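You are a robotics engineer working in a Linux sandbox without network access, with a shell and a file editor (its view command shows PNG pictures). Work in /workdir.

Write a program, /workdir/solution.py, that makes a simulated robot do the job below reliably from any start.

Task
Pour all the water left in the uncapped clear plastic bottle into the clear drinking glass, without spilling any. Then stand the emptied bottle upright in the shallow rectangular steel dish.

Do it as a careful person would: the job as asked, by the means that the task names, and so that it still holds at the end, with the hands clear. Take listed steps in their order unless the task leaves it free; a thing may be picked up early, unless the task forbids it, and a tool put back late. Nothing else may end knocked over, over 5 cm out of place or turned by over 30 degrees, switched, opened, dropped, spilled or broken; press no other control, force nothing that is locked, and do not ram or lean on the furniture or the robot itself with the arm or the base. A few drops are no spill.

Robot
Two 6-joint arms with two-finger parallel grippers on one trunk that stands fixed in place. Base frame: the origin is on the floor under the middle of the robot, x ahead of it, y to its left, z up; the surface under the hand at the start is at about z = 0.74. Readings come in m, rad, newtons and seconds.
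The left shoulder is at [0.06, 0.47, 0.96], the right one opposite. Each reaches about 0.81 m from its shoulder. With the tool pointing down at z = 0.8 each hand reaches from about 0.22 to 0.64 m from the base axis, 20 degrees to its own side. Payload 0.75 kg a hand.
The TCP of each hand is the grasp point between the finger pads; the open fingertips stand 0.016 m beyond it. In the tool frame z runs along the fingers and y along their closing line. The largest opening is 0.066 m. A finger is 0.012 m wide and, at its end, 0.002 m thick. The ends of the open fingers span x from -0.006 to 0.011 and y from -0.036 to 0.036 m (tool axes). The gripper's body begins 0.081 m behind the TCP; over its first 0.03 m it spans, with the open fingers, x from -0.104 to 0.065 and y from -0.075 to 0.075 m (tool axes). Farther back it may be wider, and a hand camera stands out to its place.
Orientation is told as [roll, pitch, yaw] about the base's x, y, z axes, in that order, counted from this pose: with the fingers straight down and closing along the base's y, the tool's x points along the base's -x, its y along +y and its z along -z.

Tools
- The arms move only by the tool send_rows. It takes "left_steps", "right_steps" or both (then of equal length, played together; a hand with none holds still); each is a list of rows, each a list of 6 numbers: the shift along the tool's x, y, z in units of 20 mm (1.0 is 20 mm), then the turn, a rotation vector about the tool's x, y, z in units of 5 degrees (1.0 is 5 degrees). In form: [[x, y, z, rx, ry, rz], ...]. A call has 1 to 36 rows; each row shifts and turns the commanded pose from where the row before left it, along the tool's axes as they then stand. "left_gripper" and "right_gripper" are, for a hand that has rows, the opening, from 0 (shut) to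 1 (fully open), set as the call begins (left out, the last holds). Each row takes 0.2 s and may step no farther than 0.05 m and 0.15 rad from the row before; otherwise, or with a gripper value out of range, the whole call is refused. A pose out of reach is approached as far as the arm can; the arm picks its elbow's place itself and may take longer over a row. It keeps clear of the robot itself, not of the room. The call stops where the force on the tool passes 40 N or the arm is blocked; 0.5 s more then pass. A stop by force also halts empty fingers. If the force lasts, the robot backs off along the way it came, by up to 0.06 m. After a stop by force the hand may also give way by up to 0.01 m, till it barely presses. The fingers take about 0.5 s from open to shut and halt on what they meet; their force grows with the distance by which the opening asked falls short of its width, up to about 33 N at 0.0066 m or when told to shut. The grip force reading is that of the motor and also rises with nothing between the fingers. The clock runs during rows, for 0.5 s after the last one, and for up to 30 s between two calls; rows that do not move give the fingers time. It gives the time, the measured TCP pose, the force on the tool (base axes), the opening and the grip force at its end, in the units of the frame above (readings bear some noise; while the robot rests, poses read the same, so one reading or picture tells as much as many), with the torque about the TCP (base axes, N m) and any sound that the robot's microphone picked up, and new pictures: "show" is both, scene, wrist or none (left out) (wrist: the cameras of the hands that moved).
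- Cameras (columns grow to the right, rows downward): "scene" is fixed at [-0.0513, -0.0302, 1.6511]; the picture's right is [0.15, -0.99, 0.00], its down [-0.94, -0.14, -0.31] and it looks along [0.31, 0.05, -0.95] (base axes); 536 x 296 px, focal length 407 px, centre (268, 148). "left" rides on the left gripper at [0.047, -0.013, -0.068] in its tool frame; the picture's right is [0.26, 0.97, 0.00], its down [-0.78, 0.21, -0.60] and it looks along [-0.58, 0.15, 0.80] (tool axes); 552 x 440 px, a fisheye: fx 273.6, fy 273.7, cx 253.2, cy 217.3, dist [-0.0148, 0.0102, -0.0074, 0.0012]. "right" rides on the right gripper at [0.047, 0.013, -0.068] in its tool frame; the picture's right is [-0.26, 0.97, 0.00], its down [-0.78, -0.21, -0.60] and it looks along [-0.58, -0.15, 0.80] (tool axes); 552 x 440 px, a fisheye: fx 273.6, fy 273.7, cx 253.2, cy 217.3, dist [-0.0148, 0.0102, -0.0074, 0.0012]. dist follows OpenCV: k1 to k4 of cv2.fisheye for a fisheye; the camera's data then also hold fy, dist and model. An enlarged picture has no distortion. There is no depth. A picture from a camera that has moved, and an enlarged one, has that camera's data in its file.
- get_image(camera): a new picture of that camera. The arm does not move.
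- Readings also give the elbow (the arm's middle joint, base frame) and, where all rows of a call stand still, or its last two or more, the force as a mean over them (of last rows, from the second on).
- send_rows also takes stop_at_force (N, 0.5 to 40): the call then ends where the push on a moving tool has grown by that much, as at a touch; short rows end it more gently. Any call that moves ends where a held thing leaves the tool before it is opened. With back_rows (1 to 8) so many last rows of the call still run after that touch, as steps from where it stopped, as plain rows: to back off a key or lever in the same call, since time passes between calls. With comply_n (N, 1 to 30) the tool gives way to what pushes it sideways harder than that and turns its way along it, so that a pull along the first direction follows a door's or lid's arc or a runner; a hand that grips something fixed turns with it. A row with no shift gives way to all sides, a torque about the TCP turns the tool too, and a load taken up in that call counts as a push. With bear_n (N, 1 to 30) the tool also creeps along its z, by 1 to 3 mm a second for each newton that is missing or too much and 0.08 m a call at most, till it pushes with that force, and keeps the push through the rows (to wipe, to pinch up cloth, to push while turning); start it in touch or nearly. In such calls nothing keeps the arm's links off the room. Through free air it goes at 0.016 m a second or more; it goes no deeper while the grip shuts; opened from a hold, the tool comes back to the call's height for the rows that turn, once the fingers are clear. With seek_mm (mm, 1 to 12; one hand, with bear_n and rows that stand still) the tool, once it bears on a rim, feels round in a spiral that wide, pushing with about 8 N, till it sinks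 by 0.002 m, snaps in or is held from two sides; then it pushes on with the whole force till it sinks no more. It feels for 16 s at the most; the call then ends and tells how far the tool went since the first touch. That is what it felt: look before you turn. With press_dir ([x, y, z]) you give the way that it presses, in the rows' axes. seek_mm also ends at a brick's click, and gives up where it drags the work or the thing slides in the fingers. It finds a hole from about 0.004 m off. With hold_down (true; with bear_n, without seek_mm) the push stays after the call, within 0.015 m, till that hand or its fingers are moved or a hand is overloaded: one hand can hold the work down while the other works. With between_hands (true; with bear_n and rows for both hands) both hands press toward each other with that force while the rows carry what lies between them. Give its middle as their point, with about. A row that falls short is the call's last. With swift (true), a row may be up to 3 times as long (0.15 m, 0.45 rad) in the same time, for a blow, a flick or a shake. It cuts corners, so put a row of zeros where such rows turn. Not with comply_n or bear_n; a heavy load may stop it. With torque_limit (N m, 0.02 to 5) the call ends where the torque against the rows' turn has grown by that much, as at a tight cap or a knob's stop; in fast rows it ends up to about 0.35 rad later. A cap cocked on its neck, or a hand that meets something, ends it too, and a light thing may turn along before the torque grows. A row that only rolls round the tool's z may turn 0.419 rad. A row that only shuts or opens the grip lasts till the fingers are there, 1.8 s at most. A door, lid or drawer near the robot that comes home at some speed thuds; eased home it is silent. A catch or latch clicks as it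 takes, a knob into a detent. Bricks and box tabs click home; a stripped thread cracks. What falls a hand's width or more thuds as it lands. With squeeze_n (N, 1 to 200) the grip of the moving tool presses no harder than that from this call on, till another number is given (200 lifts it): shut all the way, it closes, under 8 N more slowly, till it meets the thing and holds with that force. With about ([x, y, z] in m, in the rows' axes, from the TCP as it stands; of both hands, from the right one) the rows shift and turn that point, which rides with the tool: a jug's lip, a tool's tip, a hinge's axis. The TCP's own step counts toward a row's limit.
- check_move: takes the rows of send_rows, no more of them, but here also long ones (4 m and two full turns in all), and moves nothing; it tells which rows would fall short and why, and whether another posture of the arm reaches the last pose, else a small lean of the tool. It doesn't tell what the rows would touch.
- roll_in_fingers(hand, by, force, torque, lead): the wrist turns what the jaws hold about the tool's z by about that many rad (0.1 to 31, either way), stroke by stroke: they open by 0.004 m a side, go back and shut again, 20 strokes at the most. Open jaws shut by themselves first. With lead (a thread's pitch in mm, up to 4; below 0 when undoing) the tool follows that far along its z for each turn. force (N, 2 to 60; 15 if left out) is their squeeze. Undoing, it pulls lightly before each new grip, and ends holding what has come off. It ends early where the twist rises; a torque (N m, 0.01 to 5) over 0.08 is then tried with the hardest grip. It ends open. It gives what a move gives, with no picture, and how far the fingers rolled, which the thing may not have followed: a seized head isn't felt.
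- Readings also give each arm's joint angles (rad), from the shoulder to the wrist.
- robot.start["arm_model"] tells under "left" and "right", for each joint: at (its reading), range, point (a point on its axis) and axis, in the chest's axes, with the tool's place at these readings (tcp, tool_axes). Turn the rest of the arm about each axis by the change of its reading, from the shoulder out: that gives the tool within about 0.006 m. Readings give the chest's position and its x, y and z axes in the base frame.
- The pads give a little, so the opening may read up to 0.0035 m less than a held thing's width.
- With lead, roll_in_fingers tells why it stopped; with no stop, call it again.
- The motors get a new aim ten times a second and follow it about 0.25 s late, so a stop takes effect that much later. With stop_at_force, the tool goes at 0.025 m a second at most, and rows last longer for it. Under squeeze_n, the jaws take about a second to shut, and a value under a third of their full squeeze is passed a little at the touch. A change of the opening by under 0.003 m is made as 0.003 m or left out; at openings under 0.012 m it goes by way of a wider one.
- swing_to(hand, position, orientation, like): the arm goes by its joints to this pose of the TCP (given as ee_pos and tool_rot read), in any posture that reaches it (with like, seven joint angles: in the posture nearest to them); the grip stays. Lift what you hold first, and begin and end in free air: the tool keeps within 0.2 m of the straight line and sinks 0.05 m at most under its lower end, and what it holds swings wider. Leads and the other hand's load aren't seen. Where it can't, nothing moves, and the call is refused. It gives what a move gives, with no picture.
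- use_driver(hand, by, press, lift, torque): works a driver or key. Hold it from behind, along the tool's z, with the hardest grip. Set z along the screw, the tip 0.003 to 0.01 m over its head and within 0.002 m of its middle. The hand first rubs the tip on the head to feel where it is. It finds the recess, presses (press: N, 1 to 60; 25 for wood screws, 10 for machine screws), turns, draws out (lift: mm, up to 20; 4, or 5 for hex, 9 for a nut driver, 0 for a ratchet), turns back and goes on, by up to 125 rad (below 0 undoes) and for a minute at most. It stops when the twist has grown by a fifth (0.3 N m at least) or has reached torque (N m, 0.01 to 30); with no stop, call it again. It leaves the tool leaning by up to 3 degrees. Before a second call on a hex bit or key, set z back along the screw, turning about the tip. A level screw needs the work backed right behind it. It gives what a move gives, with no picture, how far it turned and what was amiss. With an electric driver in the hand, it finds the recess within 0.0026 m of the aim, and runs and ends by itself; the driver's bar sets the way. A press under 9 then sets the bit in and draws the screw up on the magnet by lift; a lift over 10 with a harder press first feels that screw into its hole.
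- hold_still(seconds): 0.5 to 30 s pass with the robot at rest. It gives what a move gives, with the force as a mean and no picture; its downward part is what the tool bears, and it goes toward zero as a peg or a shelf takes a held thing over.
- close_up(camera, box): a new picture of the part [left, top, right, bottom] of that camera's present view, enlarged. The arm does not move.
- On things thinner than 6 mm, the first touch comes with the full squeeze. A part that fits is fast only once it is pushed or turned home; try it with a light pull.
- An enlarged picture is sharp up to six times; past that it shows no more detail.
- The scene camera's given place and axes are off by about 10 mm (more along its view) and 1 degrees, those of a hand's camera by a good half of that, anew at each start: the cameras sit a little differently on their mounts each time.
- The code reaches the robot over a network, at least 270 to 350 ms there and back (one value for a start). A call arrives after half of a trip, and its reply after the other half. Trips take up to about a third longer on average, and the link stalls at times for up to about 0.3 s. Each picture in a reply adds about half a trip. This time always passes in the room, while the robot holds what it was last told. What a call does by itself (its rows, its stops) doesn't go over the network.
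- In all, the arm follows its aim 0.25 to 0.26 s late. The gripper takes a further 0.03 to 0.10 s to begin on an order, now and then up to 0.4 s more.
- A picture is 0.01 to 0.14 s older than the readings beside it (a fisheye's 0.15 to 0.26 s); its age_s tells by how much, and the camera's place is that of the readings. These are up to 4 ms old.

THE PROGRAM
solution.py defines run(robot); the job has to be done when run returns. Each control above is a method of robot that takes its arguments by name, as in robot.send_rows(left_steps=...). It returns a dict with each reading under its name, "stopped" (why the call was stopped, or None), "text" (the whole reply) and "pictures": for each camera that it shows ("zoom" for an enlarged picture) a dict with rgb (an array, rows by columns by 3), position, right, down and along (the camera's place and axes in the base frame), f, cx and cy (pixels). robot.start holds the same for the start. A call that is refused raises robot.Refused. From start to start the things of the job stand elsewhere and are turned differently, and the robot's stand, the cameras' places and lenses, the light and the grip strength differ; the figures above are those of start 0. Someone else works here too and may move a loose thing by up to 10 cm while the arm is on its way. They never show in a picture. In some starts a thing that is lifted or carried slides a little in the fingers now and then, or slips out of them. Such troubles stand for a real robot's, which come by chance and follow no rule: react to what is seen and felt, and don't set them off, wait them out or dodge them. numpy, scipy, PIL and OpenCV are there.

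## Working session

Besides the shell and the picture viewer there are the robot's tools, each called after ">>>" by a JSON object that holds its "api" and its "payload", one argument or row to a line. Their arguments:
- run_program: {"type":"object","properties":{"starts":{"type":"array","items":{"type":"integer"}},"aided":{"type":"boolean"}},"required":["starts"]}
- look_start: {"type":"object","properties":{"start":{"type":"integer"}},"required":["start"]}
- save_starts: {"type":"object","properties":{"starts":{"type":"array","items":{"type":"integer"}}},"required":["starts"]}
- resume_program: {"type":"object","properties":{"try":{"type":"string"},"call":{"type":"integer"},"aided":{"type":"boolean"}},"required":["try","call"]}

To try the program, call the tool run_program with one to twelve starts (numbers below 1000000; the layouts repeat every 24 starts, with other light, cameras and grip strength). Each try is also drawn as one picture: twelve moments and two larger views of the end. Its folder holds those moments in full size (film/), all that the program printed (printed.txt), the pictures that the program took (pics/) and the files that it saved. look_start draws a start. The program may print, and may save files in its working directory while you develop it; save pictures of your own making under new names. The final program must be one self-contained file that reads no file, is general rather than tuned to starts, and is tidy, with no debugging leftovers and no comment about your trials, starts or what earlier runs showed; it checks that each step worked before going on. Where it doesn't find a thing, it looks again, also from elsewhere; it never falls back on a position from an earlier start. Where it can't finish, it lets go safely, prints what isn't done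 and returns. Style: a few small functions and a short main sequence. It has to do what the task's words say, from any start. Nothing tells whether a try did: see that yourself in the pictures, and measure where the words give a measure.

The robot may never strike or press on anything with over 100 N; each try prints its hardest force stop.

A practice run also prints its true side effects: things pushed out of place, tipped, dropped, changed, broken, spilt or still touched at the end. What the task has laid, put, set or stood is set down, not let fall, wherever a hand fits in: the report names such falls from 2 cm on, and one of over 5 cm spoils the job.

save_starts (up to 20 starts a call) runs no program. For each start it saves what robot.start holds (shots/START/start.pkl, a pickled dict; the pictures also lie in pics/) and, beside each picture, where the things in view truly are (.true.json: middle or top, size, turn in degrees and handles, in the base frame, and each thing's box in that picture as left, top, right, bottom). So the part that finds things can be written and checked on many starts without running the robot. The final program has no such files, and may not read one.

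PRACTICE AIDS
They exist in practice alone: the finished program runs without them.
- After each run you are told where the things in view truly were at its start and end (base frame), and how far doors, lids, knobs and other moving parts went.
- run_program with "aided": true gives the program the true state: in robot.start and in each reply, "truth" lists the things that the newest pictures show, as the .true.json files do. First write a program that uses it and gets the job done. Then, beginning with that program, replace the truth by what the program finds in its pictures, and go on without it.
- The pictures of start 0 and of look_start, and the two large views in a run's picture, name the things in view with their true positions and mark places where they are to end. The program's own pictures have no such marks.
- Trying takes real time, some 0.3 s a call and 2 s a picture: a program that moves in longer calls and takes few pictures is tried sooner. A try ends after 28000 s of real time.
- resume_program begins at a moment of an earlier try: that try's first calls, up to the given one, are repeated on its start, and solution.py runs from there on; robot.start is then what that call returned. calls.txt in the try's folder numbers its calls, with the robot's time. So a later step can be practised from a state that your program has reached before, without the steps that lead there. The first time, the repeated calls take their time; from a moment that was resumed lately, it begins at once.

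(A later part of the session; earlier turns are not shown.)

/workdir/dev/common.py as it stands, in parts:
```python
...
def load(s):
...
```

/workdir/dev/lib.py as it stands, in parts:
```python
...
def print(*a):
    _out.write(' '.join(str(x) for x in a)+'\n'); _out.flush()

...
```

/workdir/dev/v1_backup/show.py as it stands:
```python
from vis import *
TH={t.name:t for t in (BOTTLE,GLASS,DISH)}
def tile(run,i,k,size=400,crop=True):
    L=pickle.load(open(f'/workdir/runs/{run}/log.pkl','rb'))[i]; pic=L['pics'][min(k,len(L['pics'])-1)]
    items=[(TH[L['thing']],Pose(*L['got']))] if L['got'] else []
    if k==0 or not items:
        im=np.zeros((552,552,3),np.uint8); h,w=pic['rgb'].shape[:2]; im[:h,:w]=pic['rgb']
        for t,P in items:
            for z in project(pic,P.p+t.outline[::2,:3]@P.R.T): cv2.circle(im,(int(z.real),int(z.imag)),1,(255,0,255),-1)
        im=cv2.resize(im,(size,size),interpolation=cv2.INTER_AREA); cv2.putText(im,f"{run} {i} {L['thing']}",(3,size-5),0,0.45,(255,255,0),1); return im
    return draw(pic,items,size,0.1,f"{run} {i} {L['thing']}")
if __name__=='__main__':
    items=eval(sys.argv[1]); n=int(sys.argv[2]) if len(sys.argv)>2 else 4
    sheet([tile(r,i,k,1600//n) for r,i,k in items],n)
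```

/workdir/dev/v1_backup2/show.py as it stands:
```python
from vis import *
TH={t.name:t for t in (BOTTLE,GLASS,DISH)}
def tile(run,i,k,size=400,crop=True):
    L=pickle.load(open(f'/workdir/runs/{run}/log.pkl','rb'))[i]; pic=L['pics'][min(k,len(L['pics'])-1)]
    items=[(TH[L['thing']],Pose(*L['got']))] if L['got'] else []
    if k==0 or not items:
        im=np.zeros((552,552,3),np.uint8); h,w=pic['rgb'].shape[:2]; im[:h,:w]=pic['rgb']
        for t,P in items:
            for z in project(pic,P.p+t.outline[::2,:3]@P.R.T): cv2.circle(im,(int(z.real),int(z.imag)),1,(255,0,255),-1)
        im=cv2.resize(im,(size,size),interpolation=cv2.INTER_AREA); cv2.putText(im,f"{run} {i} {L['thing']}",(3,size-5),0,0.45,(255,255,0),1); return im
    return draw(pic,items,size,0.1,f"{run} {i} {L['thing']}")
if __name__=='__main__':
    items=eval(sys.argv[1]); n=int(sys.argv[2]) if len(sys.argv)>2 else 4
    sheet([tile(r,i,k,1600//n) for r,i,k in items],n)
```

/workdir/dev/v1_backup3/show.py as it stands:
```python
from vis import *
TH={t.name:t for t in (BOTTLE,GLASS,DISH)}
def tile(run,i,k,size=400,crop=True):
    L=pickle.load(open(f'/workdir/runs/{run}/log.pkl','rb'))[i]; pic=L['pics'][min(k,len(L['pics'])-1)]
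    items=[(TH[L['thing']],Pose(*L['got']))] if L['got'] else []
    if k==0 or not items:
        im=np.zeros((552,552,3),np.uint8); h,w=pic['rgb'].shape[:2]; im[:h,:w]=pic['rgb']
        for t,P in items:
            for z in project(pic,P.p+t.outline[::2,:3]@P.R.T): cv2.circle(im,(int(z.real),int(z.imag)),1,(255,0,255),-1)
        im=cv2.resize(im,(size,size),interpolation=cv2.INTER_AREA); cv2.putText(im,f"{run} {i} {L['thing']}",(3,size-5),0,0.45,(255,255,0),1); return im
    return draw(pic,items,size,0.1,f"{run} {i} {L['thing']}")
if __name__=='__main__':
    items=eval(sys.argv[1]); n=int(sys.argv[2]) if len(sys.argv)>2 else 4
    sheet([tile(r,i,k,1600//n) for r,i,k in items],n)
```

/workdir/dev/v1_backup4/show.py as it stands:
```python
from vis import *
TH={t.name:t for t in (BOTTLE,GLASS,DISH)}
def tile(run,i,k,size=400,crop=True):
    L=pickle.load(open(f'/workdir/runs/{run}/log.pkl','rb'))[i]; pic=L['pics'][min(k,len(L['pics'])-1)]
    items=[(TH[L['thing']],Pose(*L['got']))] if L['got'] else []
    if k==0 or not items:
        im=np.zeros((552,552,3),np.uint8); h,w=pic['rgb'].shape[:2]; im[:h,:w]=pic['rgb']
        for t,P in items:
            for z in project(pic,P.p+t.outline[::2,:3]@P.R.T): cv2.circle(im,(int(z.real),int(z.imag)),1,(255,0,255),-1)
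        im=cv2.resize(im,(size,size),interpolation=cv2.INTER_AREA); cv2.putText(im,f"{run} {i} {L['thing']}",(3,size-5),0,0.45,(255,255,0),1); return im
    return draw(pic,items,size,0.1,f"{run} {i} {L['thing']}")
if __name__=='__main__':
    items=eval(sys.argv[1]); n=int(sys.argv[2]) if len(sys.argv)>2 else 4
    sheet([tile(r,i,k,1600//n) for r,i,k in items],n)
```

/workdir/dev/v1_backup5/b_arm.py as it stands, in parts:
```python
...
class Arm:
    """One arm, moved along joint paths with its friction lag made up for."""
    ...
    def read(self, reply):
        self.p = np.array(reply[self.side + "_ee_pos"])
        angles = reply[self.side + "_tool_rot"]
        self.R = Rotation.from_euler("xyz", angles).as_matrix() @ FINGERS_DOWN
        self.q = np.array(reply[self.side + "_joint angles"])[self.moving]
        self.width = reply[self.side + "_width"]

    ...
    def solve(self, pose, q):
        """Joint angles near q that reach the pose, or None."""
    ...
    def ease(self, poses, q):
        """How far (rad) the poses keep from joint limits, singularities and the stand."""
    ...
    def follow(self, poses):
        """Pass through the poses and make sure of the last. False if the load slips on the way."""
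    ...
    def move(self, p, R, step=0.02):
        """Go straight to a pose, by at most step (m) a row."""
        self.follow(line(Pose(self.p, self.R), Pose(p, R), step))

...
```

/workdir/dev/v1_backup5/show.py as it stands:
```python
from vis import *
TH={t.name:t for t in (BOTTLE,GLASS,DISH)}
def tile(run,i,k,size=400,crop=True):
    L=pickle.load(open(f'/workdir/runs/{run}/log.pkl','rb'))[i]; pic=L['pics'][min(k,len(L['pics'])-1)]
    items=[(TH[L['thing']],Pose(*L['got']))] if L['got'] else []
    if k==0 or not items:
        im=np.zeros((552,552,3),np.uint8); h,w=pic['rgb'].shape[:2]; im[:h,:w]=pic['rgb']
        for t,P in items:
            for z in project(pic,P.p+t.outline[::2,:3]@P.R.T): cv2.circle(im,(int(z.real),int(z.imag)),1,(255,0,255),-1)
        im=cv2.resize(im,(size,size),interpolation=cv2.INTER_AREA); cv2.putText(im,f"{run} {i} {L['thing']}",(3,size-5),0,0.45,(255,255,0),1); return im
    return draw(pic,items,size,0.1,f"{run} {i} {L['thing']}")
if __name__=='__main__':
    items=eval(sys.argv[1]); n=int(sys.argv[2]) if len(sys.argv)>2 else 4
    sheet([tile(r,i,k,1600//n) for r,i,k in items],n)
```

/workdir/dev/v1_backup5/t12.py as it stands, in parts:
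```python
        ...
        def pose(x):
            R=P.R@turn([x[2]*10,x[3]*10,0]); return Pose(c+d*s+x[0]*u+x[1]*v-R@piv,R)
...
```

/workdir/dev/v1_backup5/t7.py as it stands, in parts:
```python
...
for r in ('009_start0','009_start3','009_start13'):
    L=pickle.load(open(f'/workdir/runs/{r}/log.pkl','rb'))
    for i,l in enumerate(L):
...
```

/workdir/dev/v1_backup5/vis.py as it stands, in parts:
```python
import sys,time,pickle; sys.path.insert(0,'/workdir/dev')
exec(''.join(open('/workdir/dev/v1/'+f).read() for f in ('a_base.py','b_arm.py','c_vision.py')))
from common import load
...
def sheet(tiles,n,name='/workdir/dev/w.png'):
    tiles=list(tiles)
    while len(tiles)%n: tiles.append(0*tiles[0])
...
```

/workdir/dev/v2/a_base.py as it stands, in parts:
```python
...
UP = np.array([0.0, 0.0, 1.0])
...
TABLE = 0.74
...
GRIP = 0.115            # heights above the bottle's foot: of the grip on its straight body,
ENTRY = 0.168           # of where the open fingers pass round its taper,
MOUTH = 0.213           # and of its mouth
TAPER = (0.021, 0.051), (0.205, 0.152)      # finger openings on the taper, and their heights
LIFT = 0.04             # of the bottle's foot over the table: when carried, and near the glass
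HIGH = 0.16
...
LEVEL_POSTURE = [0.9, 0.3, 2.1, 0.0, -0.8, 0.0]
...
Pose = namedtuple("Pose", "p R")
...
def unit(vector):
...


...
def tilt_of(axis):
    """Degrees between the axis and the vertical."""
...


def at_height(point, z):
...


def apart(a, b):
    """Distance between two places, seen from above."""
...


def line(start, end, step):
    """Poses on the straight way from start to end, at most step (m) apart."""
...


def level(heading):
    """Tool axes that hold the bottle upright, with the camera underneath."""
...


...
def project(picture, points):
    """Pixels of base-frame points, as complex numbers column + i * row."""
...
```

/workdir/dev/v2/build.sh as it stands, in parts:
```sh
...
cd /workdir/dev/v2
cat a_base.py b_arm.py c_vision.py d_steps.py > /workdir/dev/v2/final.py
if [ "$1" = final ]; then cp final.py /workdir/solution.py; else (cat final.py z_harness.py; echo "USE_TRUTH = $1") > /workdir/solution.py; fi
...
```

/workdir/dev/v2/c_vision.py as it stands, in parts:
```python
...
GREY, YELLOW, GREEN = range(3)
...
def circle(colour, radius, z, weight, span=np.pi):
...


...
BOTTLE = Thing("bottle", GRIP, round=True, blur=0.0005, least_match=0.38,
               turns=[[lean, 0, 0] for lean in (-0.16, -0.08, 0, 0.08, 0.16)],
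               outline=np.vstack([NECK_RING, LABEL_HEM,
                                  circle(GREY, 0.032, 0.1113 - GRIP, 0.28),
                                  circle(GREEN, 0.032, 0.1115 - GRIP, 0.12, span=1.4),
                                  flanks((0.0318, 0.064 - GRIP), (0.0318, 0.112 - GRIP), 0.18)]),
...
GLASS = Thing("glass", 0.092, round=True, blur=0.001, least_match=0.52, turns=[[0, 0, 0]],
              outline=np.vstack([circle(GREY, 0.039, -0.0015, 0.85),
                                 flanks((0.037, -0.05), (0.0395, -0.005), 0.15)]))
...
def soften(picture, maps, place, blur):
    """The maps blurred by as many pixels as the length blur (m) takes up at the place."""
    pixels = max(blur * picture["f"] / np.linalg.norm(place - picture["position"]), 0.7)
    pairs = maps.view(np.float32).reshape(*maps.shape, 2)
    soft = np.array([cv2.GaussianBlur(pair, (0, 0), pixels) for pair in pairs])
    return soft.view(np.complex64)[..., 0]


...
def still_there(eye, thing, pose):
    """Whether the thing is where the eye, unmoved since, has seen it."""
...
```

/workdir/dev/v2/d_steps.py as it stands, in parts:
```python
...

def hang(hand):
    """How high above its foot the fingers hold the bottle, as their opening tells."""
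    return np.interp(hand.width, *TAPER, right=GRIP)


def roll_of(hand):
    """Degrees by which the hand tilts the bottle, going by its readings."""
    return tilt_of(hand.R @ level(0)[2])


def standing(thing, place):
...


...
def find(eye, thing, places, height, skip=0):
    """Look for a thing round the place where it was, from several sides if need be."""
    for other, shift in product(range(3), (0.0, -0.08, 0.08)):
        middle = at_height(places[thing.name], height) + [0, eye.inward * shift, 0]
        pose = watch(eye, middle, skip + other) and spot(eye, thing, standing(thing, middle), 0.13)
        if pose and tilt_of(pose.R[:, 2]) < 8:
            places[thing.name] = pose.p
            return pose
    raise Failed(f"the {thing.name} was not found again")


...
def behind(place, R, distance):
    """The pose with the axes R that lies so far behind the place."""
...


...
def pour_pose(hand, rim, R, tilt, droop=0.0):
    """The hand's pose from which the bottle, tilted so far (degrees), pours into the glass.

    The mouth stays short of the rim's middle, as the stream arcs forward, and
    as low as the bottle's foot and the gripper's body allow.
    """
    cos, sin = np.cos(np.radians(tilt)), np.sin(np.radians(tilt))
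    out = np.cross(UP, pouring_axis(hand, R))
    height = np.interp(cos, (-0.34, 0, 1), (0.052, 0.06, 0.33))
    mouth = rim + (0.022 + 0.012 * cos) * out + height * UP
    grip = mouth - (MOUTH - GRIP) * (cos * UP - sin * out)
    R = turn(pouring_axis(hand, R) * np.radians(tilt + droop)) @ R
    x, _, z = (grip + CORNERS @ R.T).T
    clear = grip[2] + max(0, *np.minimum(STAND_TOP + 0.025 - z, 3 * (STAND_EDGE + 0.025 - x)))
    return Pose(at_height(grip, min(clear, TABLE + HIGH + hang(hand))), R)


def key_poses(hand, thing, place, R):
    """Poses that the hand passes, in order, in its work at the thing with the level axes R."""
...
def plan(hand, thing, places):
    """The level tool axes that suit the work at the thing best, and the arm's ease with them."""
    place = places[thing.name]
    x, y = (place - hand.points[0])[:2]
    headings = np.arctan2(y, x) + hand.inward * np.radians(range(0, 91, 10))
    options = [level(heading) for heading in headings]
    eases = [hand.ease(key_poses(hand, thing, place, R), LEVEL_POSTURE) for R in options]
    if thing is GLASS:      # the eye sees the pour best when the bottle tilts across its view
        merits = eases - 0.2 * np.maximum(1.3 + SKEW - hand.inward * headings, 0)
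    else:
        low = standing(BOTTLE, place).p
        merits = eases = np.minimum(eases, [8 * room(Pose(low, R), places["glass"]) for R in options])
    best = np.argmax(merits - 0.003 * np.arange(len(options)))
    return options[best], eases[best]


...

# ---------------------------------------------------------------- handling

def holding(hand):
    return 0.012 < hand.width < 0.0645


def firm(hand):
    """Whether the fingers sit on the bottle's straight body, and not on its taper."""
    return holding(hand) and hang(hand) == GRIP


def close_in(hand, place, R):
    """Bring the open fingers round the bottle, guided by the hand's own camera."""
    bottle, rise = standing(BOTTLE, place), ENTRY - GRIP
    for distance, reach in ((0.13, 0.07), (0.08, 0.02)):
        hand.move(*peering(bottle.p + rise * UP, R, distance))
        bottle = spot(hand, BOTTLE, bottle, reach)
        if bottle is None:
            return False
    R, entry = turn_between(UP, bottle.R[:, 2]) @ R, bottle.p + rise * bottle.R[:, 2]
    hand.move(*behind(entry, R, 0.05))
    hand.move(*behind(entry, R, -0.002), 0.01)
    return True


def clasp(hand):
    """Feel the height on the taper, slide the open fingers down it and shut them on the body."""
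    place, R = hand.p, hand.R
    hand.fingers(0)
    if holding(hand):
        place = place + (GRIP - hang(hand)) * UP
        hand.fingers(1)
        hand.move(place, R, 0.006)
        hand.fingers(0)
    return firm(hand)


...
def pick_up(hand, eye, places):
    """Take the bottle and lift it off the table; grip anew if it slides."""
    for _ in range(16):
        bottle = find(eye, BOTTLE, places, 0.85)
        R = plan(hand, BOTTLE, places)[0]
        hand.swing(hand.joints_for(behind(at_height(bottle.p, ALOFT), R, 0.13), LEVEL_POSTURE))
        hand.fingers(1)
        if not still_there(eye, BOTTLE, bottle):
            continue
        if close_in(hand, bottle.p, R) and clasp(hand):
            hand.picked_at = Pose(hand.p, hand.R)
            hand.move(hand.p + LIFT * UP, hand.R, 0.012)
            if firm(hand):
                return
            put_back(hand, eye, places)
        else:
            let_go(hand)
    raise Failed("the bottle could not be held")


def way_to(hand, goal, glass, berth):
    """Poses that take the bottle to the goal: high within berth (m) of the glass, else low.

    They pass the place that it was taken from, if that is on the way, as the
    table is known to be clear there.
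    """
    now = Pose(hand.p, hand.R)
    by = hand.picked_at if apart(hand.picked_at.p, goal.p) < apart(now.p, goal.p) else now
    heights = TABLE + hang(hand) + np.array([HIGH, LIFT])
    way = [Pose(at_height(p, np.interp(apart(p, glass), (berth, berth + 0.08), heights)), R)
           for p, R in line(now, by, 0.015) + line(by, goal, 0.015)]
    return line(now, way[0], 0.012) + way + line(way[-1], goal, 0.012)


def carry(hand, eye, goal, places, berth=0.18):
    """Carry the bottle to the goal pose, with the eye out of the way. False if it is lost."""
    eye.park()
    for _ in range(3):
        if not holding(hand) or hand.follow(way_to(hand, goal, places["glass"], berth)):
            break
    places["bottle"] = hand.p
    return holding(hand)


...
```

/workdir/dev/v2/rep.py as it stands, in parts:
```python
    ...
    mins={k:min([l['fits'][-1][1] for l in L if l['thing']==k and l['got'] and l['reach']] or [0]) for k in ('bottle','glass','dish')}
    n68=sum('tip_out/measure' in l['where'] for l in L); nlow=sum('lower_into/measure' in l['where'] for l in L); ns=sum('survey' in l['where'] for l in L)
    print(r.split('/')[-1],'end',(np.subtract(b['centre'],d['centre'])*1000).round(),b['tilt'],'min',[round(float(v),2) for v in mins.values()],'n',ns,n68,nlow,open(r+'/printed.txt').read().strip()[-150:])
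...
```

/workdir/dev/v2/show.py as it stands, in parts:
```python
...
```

```bash
cd /workdir/dev/v2; python - <<'E'
from vis import *
tiles=[]
for r in ('026_start1001','025_start1020','026_start1006','026_start15'):
    L=pickle.load(open(f'/workdir/runs/{r}/log.pkl','rb'))
    for key in ('tip_out/measure','lower_into/measure'):
        l=[l for l in L if key in l['where'] and l['got']][0]; w=min(a[2] for a in l['arms'].values())
        P=Pose(*l['got']); c=project(l['pics'][-1],P.p[None])[0]; im=l['pics'][-1]['rgb']
        M=np.array([[1.3,0,187-1.3*c.real],[0,1.3,150-1.3*c.imag]]); t=cv2.warpAffine((255*(im/255.)**0.7).astype(np.uint8),M,(375,375),flags=cv2.INTER_CUBIC)
        cv2.putText(t,f'{r[4:]} w {w*1000:.0f}',(3,14),0,0.5,(255,255,0),1); tiles.append(t)
sheet(tiles,4)
E
grep "pick_up" ../../runs/026_start1001/out.txt | grep -v "still\|err" | cut -c1-170 | tail -9;  grep "pour/bring_over/carry \|tip_out/tip" ../../runs/026_start1001/out.txt | cut -c1-130 | sed -n '1,4p;$p'
```

```text
  59.5 l pour/pick_up/close_in                  [0.28  0.097 0.921] w 0.066  [0.256, 0.033, 0.846] 0 0.74 
   spot 10 pour/pick_up/close_in left bottle [0.245 0.024 0.867] [0.027 0.036 0.999] off [-0.011 -0.009  0.012] [0.54 0.52 0.53 0.54 0.54] 1.8s
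  63.8 l pour/pick_up/close_in                  [0.265 0.072 0.917] w 0.066  [0.256, 0.033, 0.846] 0 0.74 
  66.0 l pour/pick_up/close_in                  [0.246 0.024 0.92 ] w 0.066  [0.256, 0.033, 0.846] 0 0.74 
  67.8 l pour/pick_up/clasp/fingers             [0.247 0.023 0.921] w 0.0351  [0.254, 0.034, 0.847] 1 0.739 
  69.5 l pour/pick_up/clasp/fingers             [0.248 0.022 0.921] w 0.066  [0.257, 0.033, 0.846] 0 0.74 
  72.9 l pour/pick_up/clasp                     [0.246 0.024 0.854] w 0.066  [0.254, 0.034, 0.846] 0 0.74 
  74.7 l pour/pick_up/clasp/fingers             [0.247 0.023 0.855] w 0.0551  [0.252, 0.035, 0.847] 1 0.74 
  76.5 l pour/pick_up                           [0.246 0.025 0.891] w 0.0551  [0.252, 0.036, 0.883] 1 0.776 
  84.7 l pour/bring_over/carry                  [0.377 0.286 1.014] w 0.0525  [0.387, 0.307, 1.006] 3 0.897 
  90.7 l pour/tip_out/tip                       [0.393 0.312 1.016] w 0.0525  [0.403, 0.334, 1.008] 2 0.899 
  95.4 l pour/tip_out/tip                       [0.476 0.321 0.953] w 0.0525  [0.482, 0.341, 0.956] 66 0.876 
 101.1 l pour/tip_out/tip                       [0.446 0.285 0.969] w 0.0525  [0.452, 0.306, 0.97] 66 0.891 
 153.4 l pour/tip_out/tip                       [0.387 0.271 1.014] w 0.0512  [0.398, 0.299, 1.008] 3 0.9 
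```

View /workdir/dev/w.png

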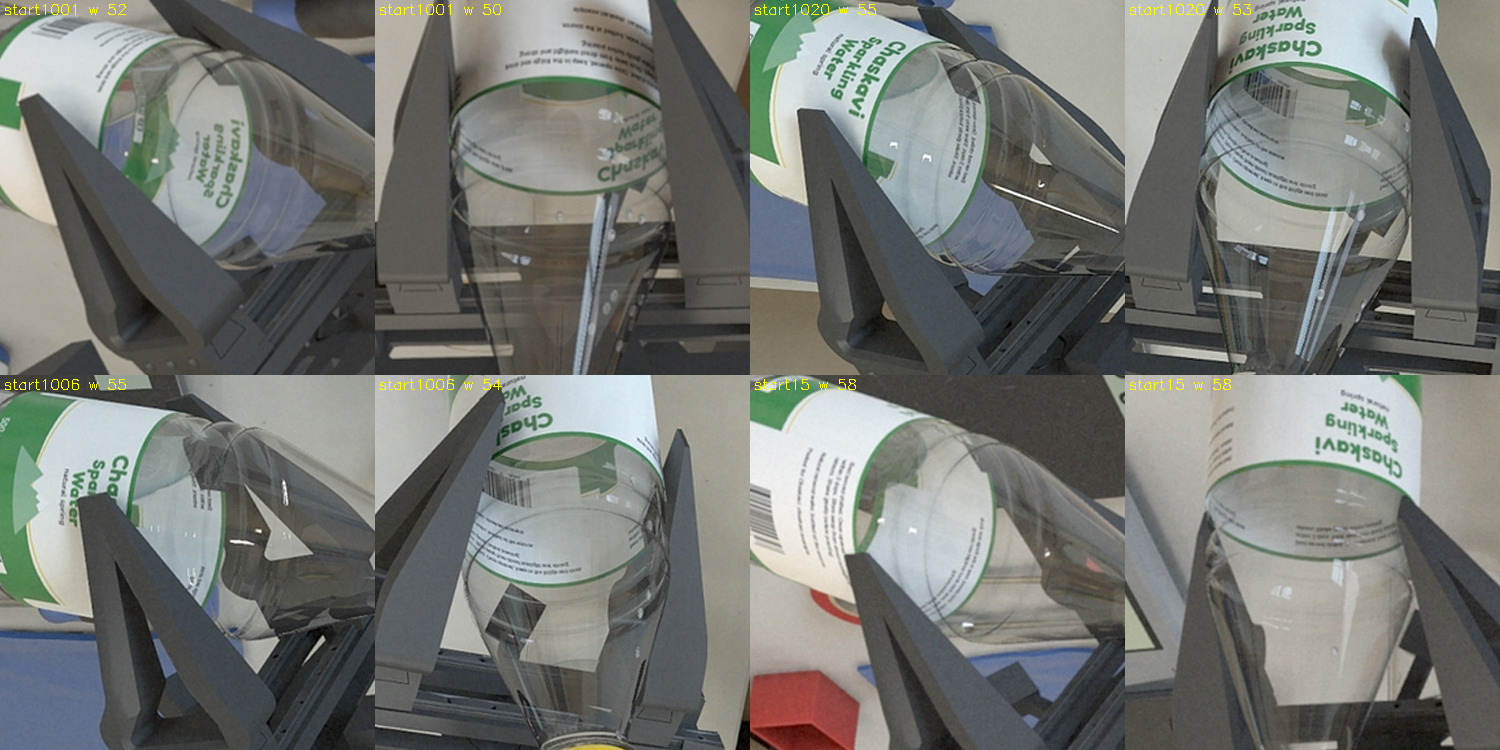

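```bash
cd /workdir/dev/v2; python - <<'E'
from vis import *
import glob
tiles=[]
for r in ('026_start14','025_start1028','026_start15','026_start1006'):
    L=pickle.load(open(f'/workdir/runs/{r}/log.pkl','rb'))
    for l in [l for l in L if 'tip_out/measure' in l['where'] and l['got']][-2:]:
        P=Pose(*l['got']); c=project(l['pics'][-1],(P.p+0.045*P.R[:,2])[None])[0]; im=l['pics'][-1]['rgb']
        M=np.array([[1.1,0,187-1.1*c.real],[0,1.1,187-1.1*c.imag]]); t=cv2.warpAffine(np.ascontiguousarray(im),M,(375,375),flags=cv2.INTER_CUBIC)[::-1,::-1].copy()
        cv2.putText(t,f"{r[4:]} tilt {l['truth']['water bottle']['tilt']}",(3,14),0,0.5,(255,255,0),1); tiles.append(t)
sheet(tiles,4)
for r in sorted(glob.glob('/workdir/runs/02[0156]_*')):
    L=pickle.load(open(f'{r}/log.pkl','rb'))
    g=[l for l in L if l['thing']=='glass' and l['got'] and l['reach']][-1]; B=[l for l in L if 'tip_out/measure' in l['where'] and l['got']][-3:]
    if not B: continue
    pic=g['pics'][-1]; s=unit(g['got'][0]-pic['position']); go=g['got'][0]-g['true'][0]; bo=np.median([l['got'][0]-l['true'][0] for l in B],axis=0)
    print(r.split('/')[-1][:13],f'{go@s*1000:4.0f} {bo@s*1000:4.0f} d {(go-bo)@s*1000:4.0f}',end=' | ')
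E
```

```text
020_start1008    7    5 d    2 | 020_start1015    3   15 d  -11 | 020_start1018    8    4 d    4 | 020_start1020  -10   -9 d   -1 | 020_start1021    2    4 d   -2 | 020_start1031   -6   -2 d   -5 | 021_start1015    9   12 d   -2 | 021_start1020    3   -6 d    9 | 021_start1021   -1    5 d   -6 | 021_start1022   -7   -9 d    2 | 021_start1027    4   -3 d    7 | 021_start1028   22    5 d   17 | 025_start1015    9    9 d   -1 | 025_start1020   -1   -8 d    8 | 025_start1021    8   -1 d    9 | 025_start1028   18    2 d   16 | 026_start10    9   -4 d   12 | 026_start1001    8    6 d    1 | 026_start1006   15   13 d    2 | 026_start14   12   -1 d   13 | 026_start15    5   -1 d    6 | 026_start8   -7   -8 d    0 | 
```

View /workdir/dev/w.png

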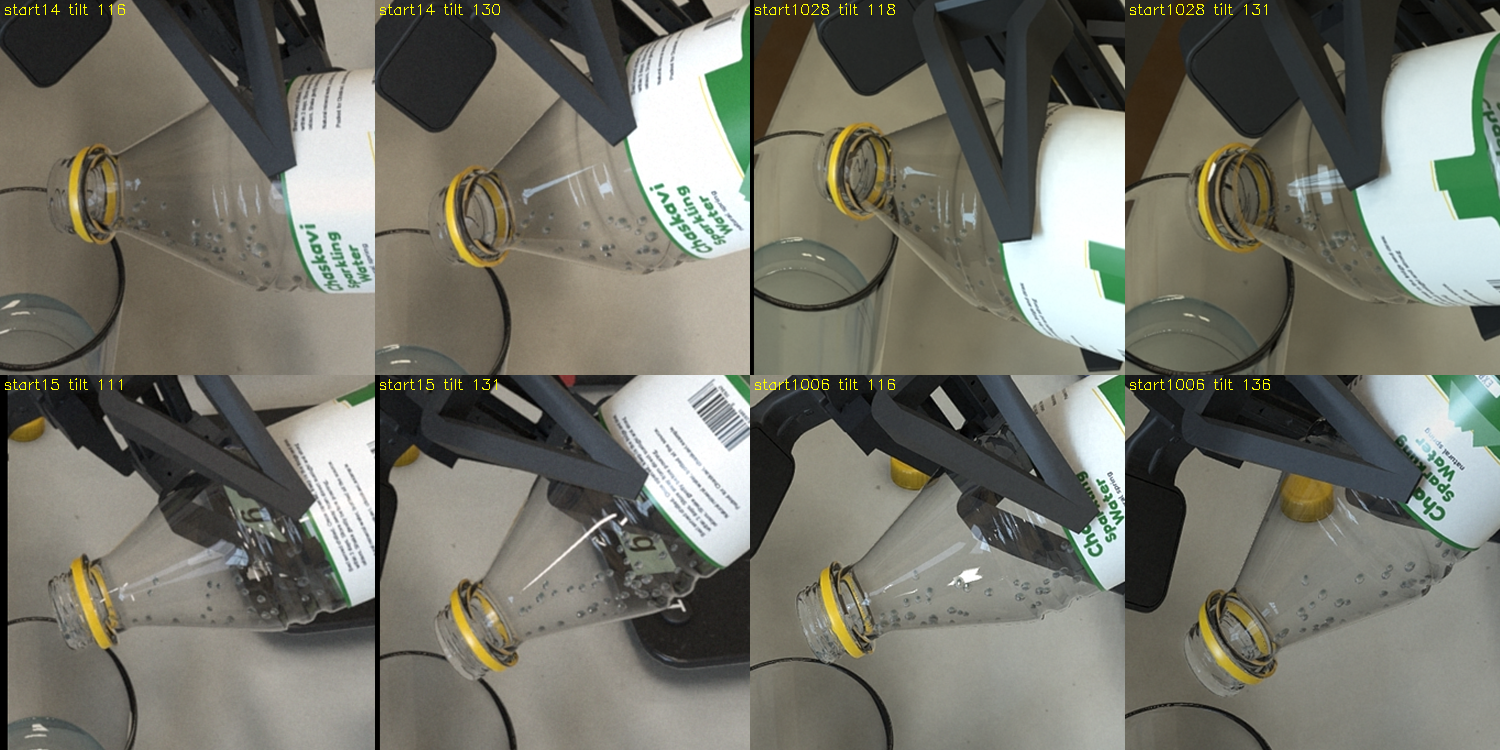

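```bash
cd /workdir/dev/v2; python - <<'E'
from vis import *
import glob
D=[];G=[]
for r in sorted(glob.glob('/workdir/runs/0[12][0-9]_*')):
    n=int(r.split('/')[-1][:3])
    if n<13 or n in (14,15,16,19,22,23,24): continue
    L=pickle.load(open(f'{r}/log.pkl','rb'))
    for name,key,out in (('dish','lower_into/measure',D),('glass','tip_out/measure',G)):
        s=[l for l in L if l['thing']==name and l['got'] and 'survey' in l['where']]; f=[l for l in L if l['thing']==name and l['got'] and 'find' in l['where']]; m=[l for l in L if key in l['where'] and l['got']]
        if s and m:
            l=m[-1]; side='left' if l['side']=='right' else 'right'; p=l['arms'][side][0]; sh=np.array([.06,.47 if side=='left' else -.47,0])
            place=p-(l['got'][0]-f[-1]['got'][0]); u=unit(at_height(place,0)-sh); out.append((place-s[0]['got'][0])@u*1000)
print('dish',np.sort(D).round()); print('glass',np.sort(G).round())
E
```

```text
dish [-35. -29. -11. -11. -11. -10. -10.  -4.  -2.  -1.  -0.   1.   5.   5.   6.   6.   7.   7.   7.   8.   9.   9.   9.   9.  14.  15.  16.  17.  17.  17.  18.  18.  18.  29.  31.]
glass [-38. -34. -28. -12. -11.  -6.  -6.  -6.  -5.  -5.  -4.  -4.  -2.  -1.  -0.   0.   1.   3.   3.   3.   3.   3.   6.   7.   9.  11.  11.  12.  15.  17.  23.  24.  29.  30.  36.  36.  37.  42.]
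```

```bash
cd /workdir/dev/v2; grep "spot [0-9] " ../../runs/026_start15/out.txt | cut -c1-200; python show.py "[('026_start15',3,0),('026_start15',3,1)]" 4
```

```text
   spot 0 survey left bottle None None off None [0.34 0.21 0.17 0.15 0.36] 2.1s
   spot 1 survey left glass [0.3   0.208 0.784] [ 0.021 -0.107  0.994] off [-0.025  0.033 -0.048] [0.76 0.41 0.34 0.37 0.71] 1.0s
   spot 2 survey left dish None None off None [0.38 0.43 0.46 0.36 0.41 0.35] 2.5s
   spot 3 survey left bottle [0.358 0.023 0.794] [-0.031 -0.109  0.994] off [-0.009  0.039 -0.061] [0.39 0.49 0.39 0.22 0.61] 2.1s
   spot 4 survey left dish None None off None [0.38 0.48 0.3  0.36 0.37 0.31] 2.3s
   spot 5 survey left dish None None off None [0.46 0.35 0.35 0.39 0.37 0.26] 2.3s
   spot 6 survey right dish [ 0.312 -0.182  0.752] [-0.069 -0.005  0.998] off [-0.006  0.002  0.01 ] [0.69 0.44 0.28 0.41 0.62] 2.2s
   spot 7 pour/pick_up/find right bottle [ 0.362 -0.013  0.863] [-0.046 -0.023  0.999] off [-0.004  0.003  0.008] [0.58 0.3  0.28 0.32 0.64] 1.9s
   spot 9 pour/pick_up/close_in left bottle [ 0.321 -0.019  0.839] [-0.074 -0.039  0.996] off [-0.046 -0.004 -0.016] [0.58 0.57 0.56 0.55 0.58] 2.3s
```

View /workdir/dev/w.png

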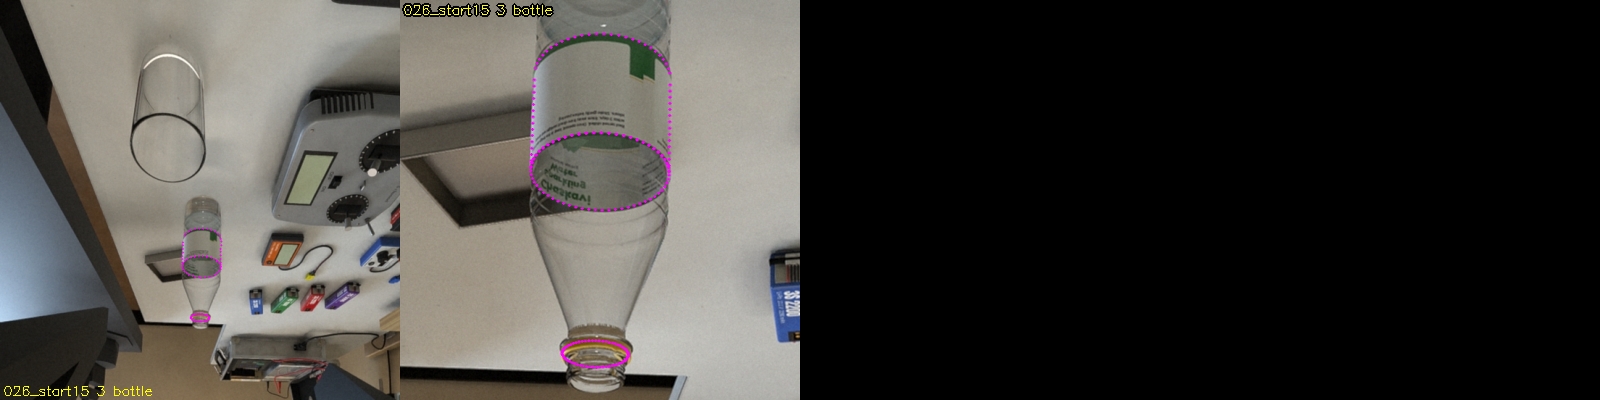

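```bash
cd /workdir/dev/v2; cat > ed.py <<'E'
def edit(f,*pairs):
    d=open(f).read()
    for a,b in pairs:
        assert d.count(a)==1,(f,d.count(a),a)
        d=d.replace(a,b)
    open(f,'w').write(d)
def replace(f,start,end,new):
    d=open(f).read(); a=d.index(start); b=d.index(end,a+1) if end else len(d)
    open(f,'w').write(d[:a]+new+d[b:])
E
python - <<'E'
from ed import *
edit('c_vision.py',('circle(GREY, 0.039, -0.0015, 0.85)','circle(GREY, 0.0387, -0.0015, 0.85)'))
edit('a_base.py',('''TAPER = (0.021, 0.051), (0.205, 0.152)''','''TAPER = (0.021, 0.055), (0.205, 0.145)'''))
edit('b_arm.py',('''        """Go straight to a pose, by at most step (m) a row."""
        self.follow(''','''        """Go straight to a pose, by at most step (m) a row."""
        return self.follow('''))
replace('d_steps.py','def hang','def roll_of','''def holding(hand):
    return 0.012 < hand.width < 0.0645


def firm(hand):
    """Whether the fingers sit on the bottle's straight body, and not up on its taper."""
    return holding(hand) and hand.width > 0.046


def hang(hand):
    """How high above its foot the fingers hold the bottle, as far as their opening tells."""
    return GRIP if firm(hand) else np.interp(hand.width, *TAPER)


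''')
d=open('d_steps.py').read(); a=d.index('def holding',d.index('- handling')); b=d.index('def close_in'); open('d_steps.py','w').write(d[:a]+d[b:])
edit('d_steps.py',
('''tilt_of(pose.R[:, 2]) < 8:''','''tilt_of(pose.R[:, 2]) < 8 + 2 * other:'''),
('''(0.052, 0.06, 0.33)''','''(0.055, 0.06, 0.33)'''),
('''    x, y = (place - hand.points[0])[:2]
    headings = np.arctan2(y, x) + hand.inward * np.radians(range(0, 91, 10))
    options = [level(heading) for heading in headings]
    eases = [hand.ease(key_poses(hand, thing, place, R), LEVEL_POSTURE) for R in options]
''','''    away = unit(at_height(place - hand.points[0], 0))
    headings = np.arctan2(away[1], away[0]) + hand.inward * np.radians(range(0, 91, 10))
    options = [level(heading) for heading in headings]
    eases = [min(hand.ease(key_poses(hand, thing, place + error * away, R), LEVEL_POSTURE)
                 for error in (0, 0.05)) for R in options]
'''),
('''def close_in(hand, place, R):
    """Bring the open fingers round the bottle, guided by the hand's own camera."""
    bottle, rise = standing(BOTTLE, place), ENTRY - GRIP
''','''def close_in(hand, eye, seen, R):
    """Bring the open fingers round the bottle's taper, guided by the hand's own camera.

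    False if the bottle does not stay where the eye has seen it.
    """
    bottle, rise = standing(BOTTLE, seen.p), ENTRY - GRIP
'''),
('''    hand.move(*behind(entry, R, -0.002), 0.01)
    return True
''','''    return still_there(eye, BOTTLE, seen) and hand.move(*behind(entry, R, -0.008), 0.01)
'''),
('''        place = place + (GRIP - hang(hand)) * UP
''','''        place = place + (GRIP - np.interp(hand.width, *TAPER)) * UP
'''),
('''        if close_in(hand, bottle.p, R) and clasp(hand):
            hand.picked_at = Pose(hand.p, hand.R)
            hand.move(hand.p + LIFT * UP, hand.R, 0.012)
            if firm(hand):
                return
''','''        if close_in(hand, eye, bottle, R) and clasp(hand):
            hand.picked_at, width = Pose(hand.p, hand.R), hand.width
            if hand.move(hand.p + LIFT * UP, hand.R, 0.012) and hand.width > width - 0.004:
                return
'''))
replace('d_steps.py','def way_to','def carry','''def way_to(hand, goal, places, berth):
    """Poses that take the bottle to the goal: high within berth (m) of the glass, else low.

    They pass the place that it was taken from, if that is on the way, as the
    table is known to be clear there.
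    """
    def clear(p):
        lift = max(np.interp(apart(p, places["glass"]), (berth, berth + 0.08), (HIGH, LIFT)),
                   np.interp(apart(p, places["dish"]), (0.13, 0.17), (LIFT + 0.02, LIFT)))
        return at_height(p, TABLE + lift + hang(hand))

    now = Pose(hand.p, hand.R)
    by = hand.picked_at if apart(hand.picked_at.p, goal.p) < apart(now.p, goal.p) else now
    way = [Pose(clear(p), R) for p, R in line(now, by, 0.015) + line(by, goal, 0.015)]
    return line(now, way[0], 0.012) + way + line(way[-1], goal, 0.012)


''')
edit('d_steps.py',('''way_to(hand, goal, places["glass"], berth)''','''way_to(hand, goal, places, berth)'''))
E
cat > map.py <<'E'
from vis import *
exec(open('d_steps.py').read())
class Rb:
    class Refused(Exception): pass
d,th=load(0); r=Rb(); r.start=d; arms=[Arm(r,'left'),Arm(r,'right')]
rng=np.random.default_rng(0)
def path_ok(h,place,R):
    rim=standing(GLASS,place).p+np.clip(rng.normal(0,.02,3),-.045,.045); droop=rng.uniform(-5,10); q=LEVEL_POSTURE
    for t in (0,25,50,70,90,105,120,134):
        q=h.solve(pour_pose(h,rim,R,t,droop),q)
        if q is None: return False
    return True
xs=np.arange(.2,.53,.04); print('   ',*[f'{x:13.2f}' for x in xs])
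for y in np.arange(.44,-.01,-.06):
    o=f'{y:.2f}'
    for x in xs:
        pl=dict(glass=np.array([x,y,.8])); t0=time.time(); P=[plan(h,GLASS,pl) for h in arms]; k=int(P[1][1]>P[0][1]+.1); R,e=P[k]
        o+=f' {"lr"[k]}{e:5.2f}@{np.degrees(np.arctan2(R[1,2],R[0,2])):4.0f}/{sum(not path_ok(arms[k],pl["glass"],R) for _ in range(20)):<2d}'[:14].ljust(14)
    print(o)
print(time.time()-t0)
E
python map.py
```

```text
             0.20          0.24          0.28          0.32          0.36          0.40          0.44          0.48          0.52
0.44 l-1.00@-102/2 l-0.35@ -69/5 l-0.10@ -78/0 l 0.08@ -87/2 l 0.19@ -76/0 l 0.36@ -75/0 l 0.40@ -75/0 l 0.40@ -74/0 l 0.40@ -74/0
0.38 l-1.00@-103/1 l-0.16@ -97/2 l 0.02@-102/7 l 0.11@ -99/1 l 0.24@ -87/0 l 0.40@ -85/0 l 0.40@ -83/0 l 0.40@ -82/0 l 0.40@ -81/0
0.32 l-0.15@-117/5 l 0.02@-120/1 l 0.09@-114/6 l 0.19@-100/0 l 0.33@ -97/0 l 0.40@ -94/0 l 0.40@ -92/0 l 0.40@ -90/0 l 0.40@ -88/0
0.26 l 0.06@-136/4 l 0.11@-129/2 l 0.20@-114/0 l 0.33@-109/0 l 0.40@-105/0 l 0.40@-102/0 l 0.40@ -99/0 l 0.40@ -97/0 l 0.40@ -95/0
0.20 l 0.20@-133/0 l 0.29@-126/0 l 0.39@-121/0 l 0.40@-116/0 l 0.40@-102/0 l 0.40@ -98/0 l 0.40@ -95/0 l 0.40@-103/0 l 0.40@-100/0
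0.14 l 0.22@-127/0 l 0.37@-131/0 l 0.40@-116/0 l 0.40@-102/0 l 0.40@ -98/0 l 0.40@ -94/0 l 0.40@-101/0 l 0.40@ -98/0 l 0.40@ -96/1
0.08 l 0.25@-150/0 l 0.39@-135/0 l 0.40@-101/0 l 0.40@ -96/0 l 0.40@-102/0 l 0.40@ -99/0 l 0.40@ -96/0 l 0.40@ -93/0 l 0.40@ -90/0
0.02 l 0.22@-123/0 l 0.40@-138/0 l 0.40@-104/0 l 0.40@-100/0 l 0.40@ -96/0 l 0.40@-103/0 l 0.40@-100/0 l 0.26@ -87/0 l 0.19@ -84/0
0.5369555950164795
```

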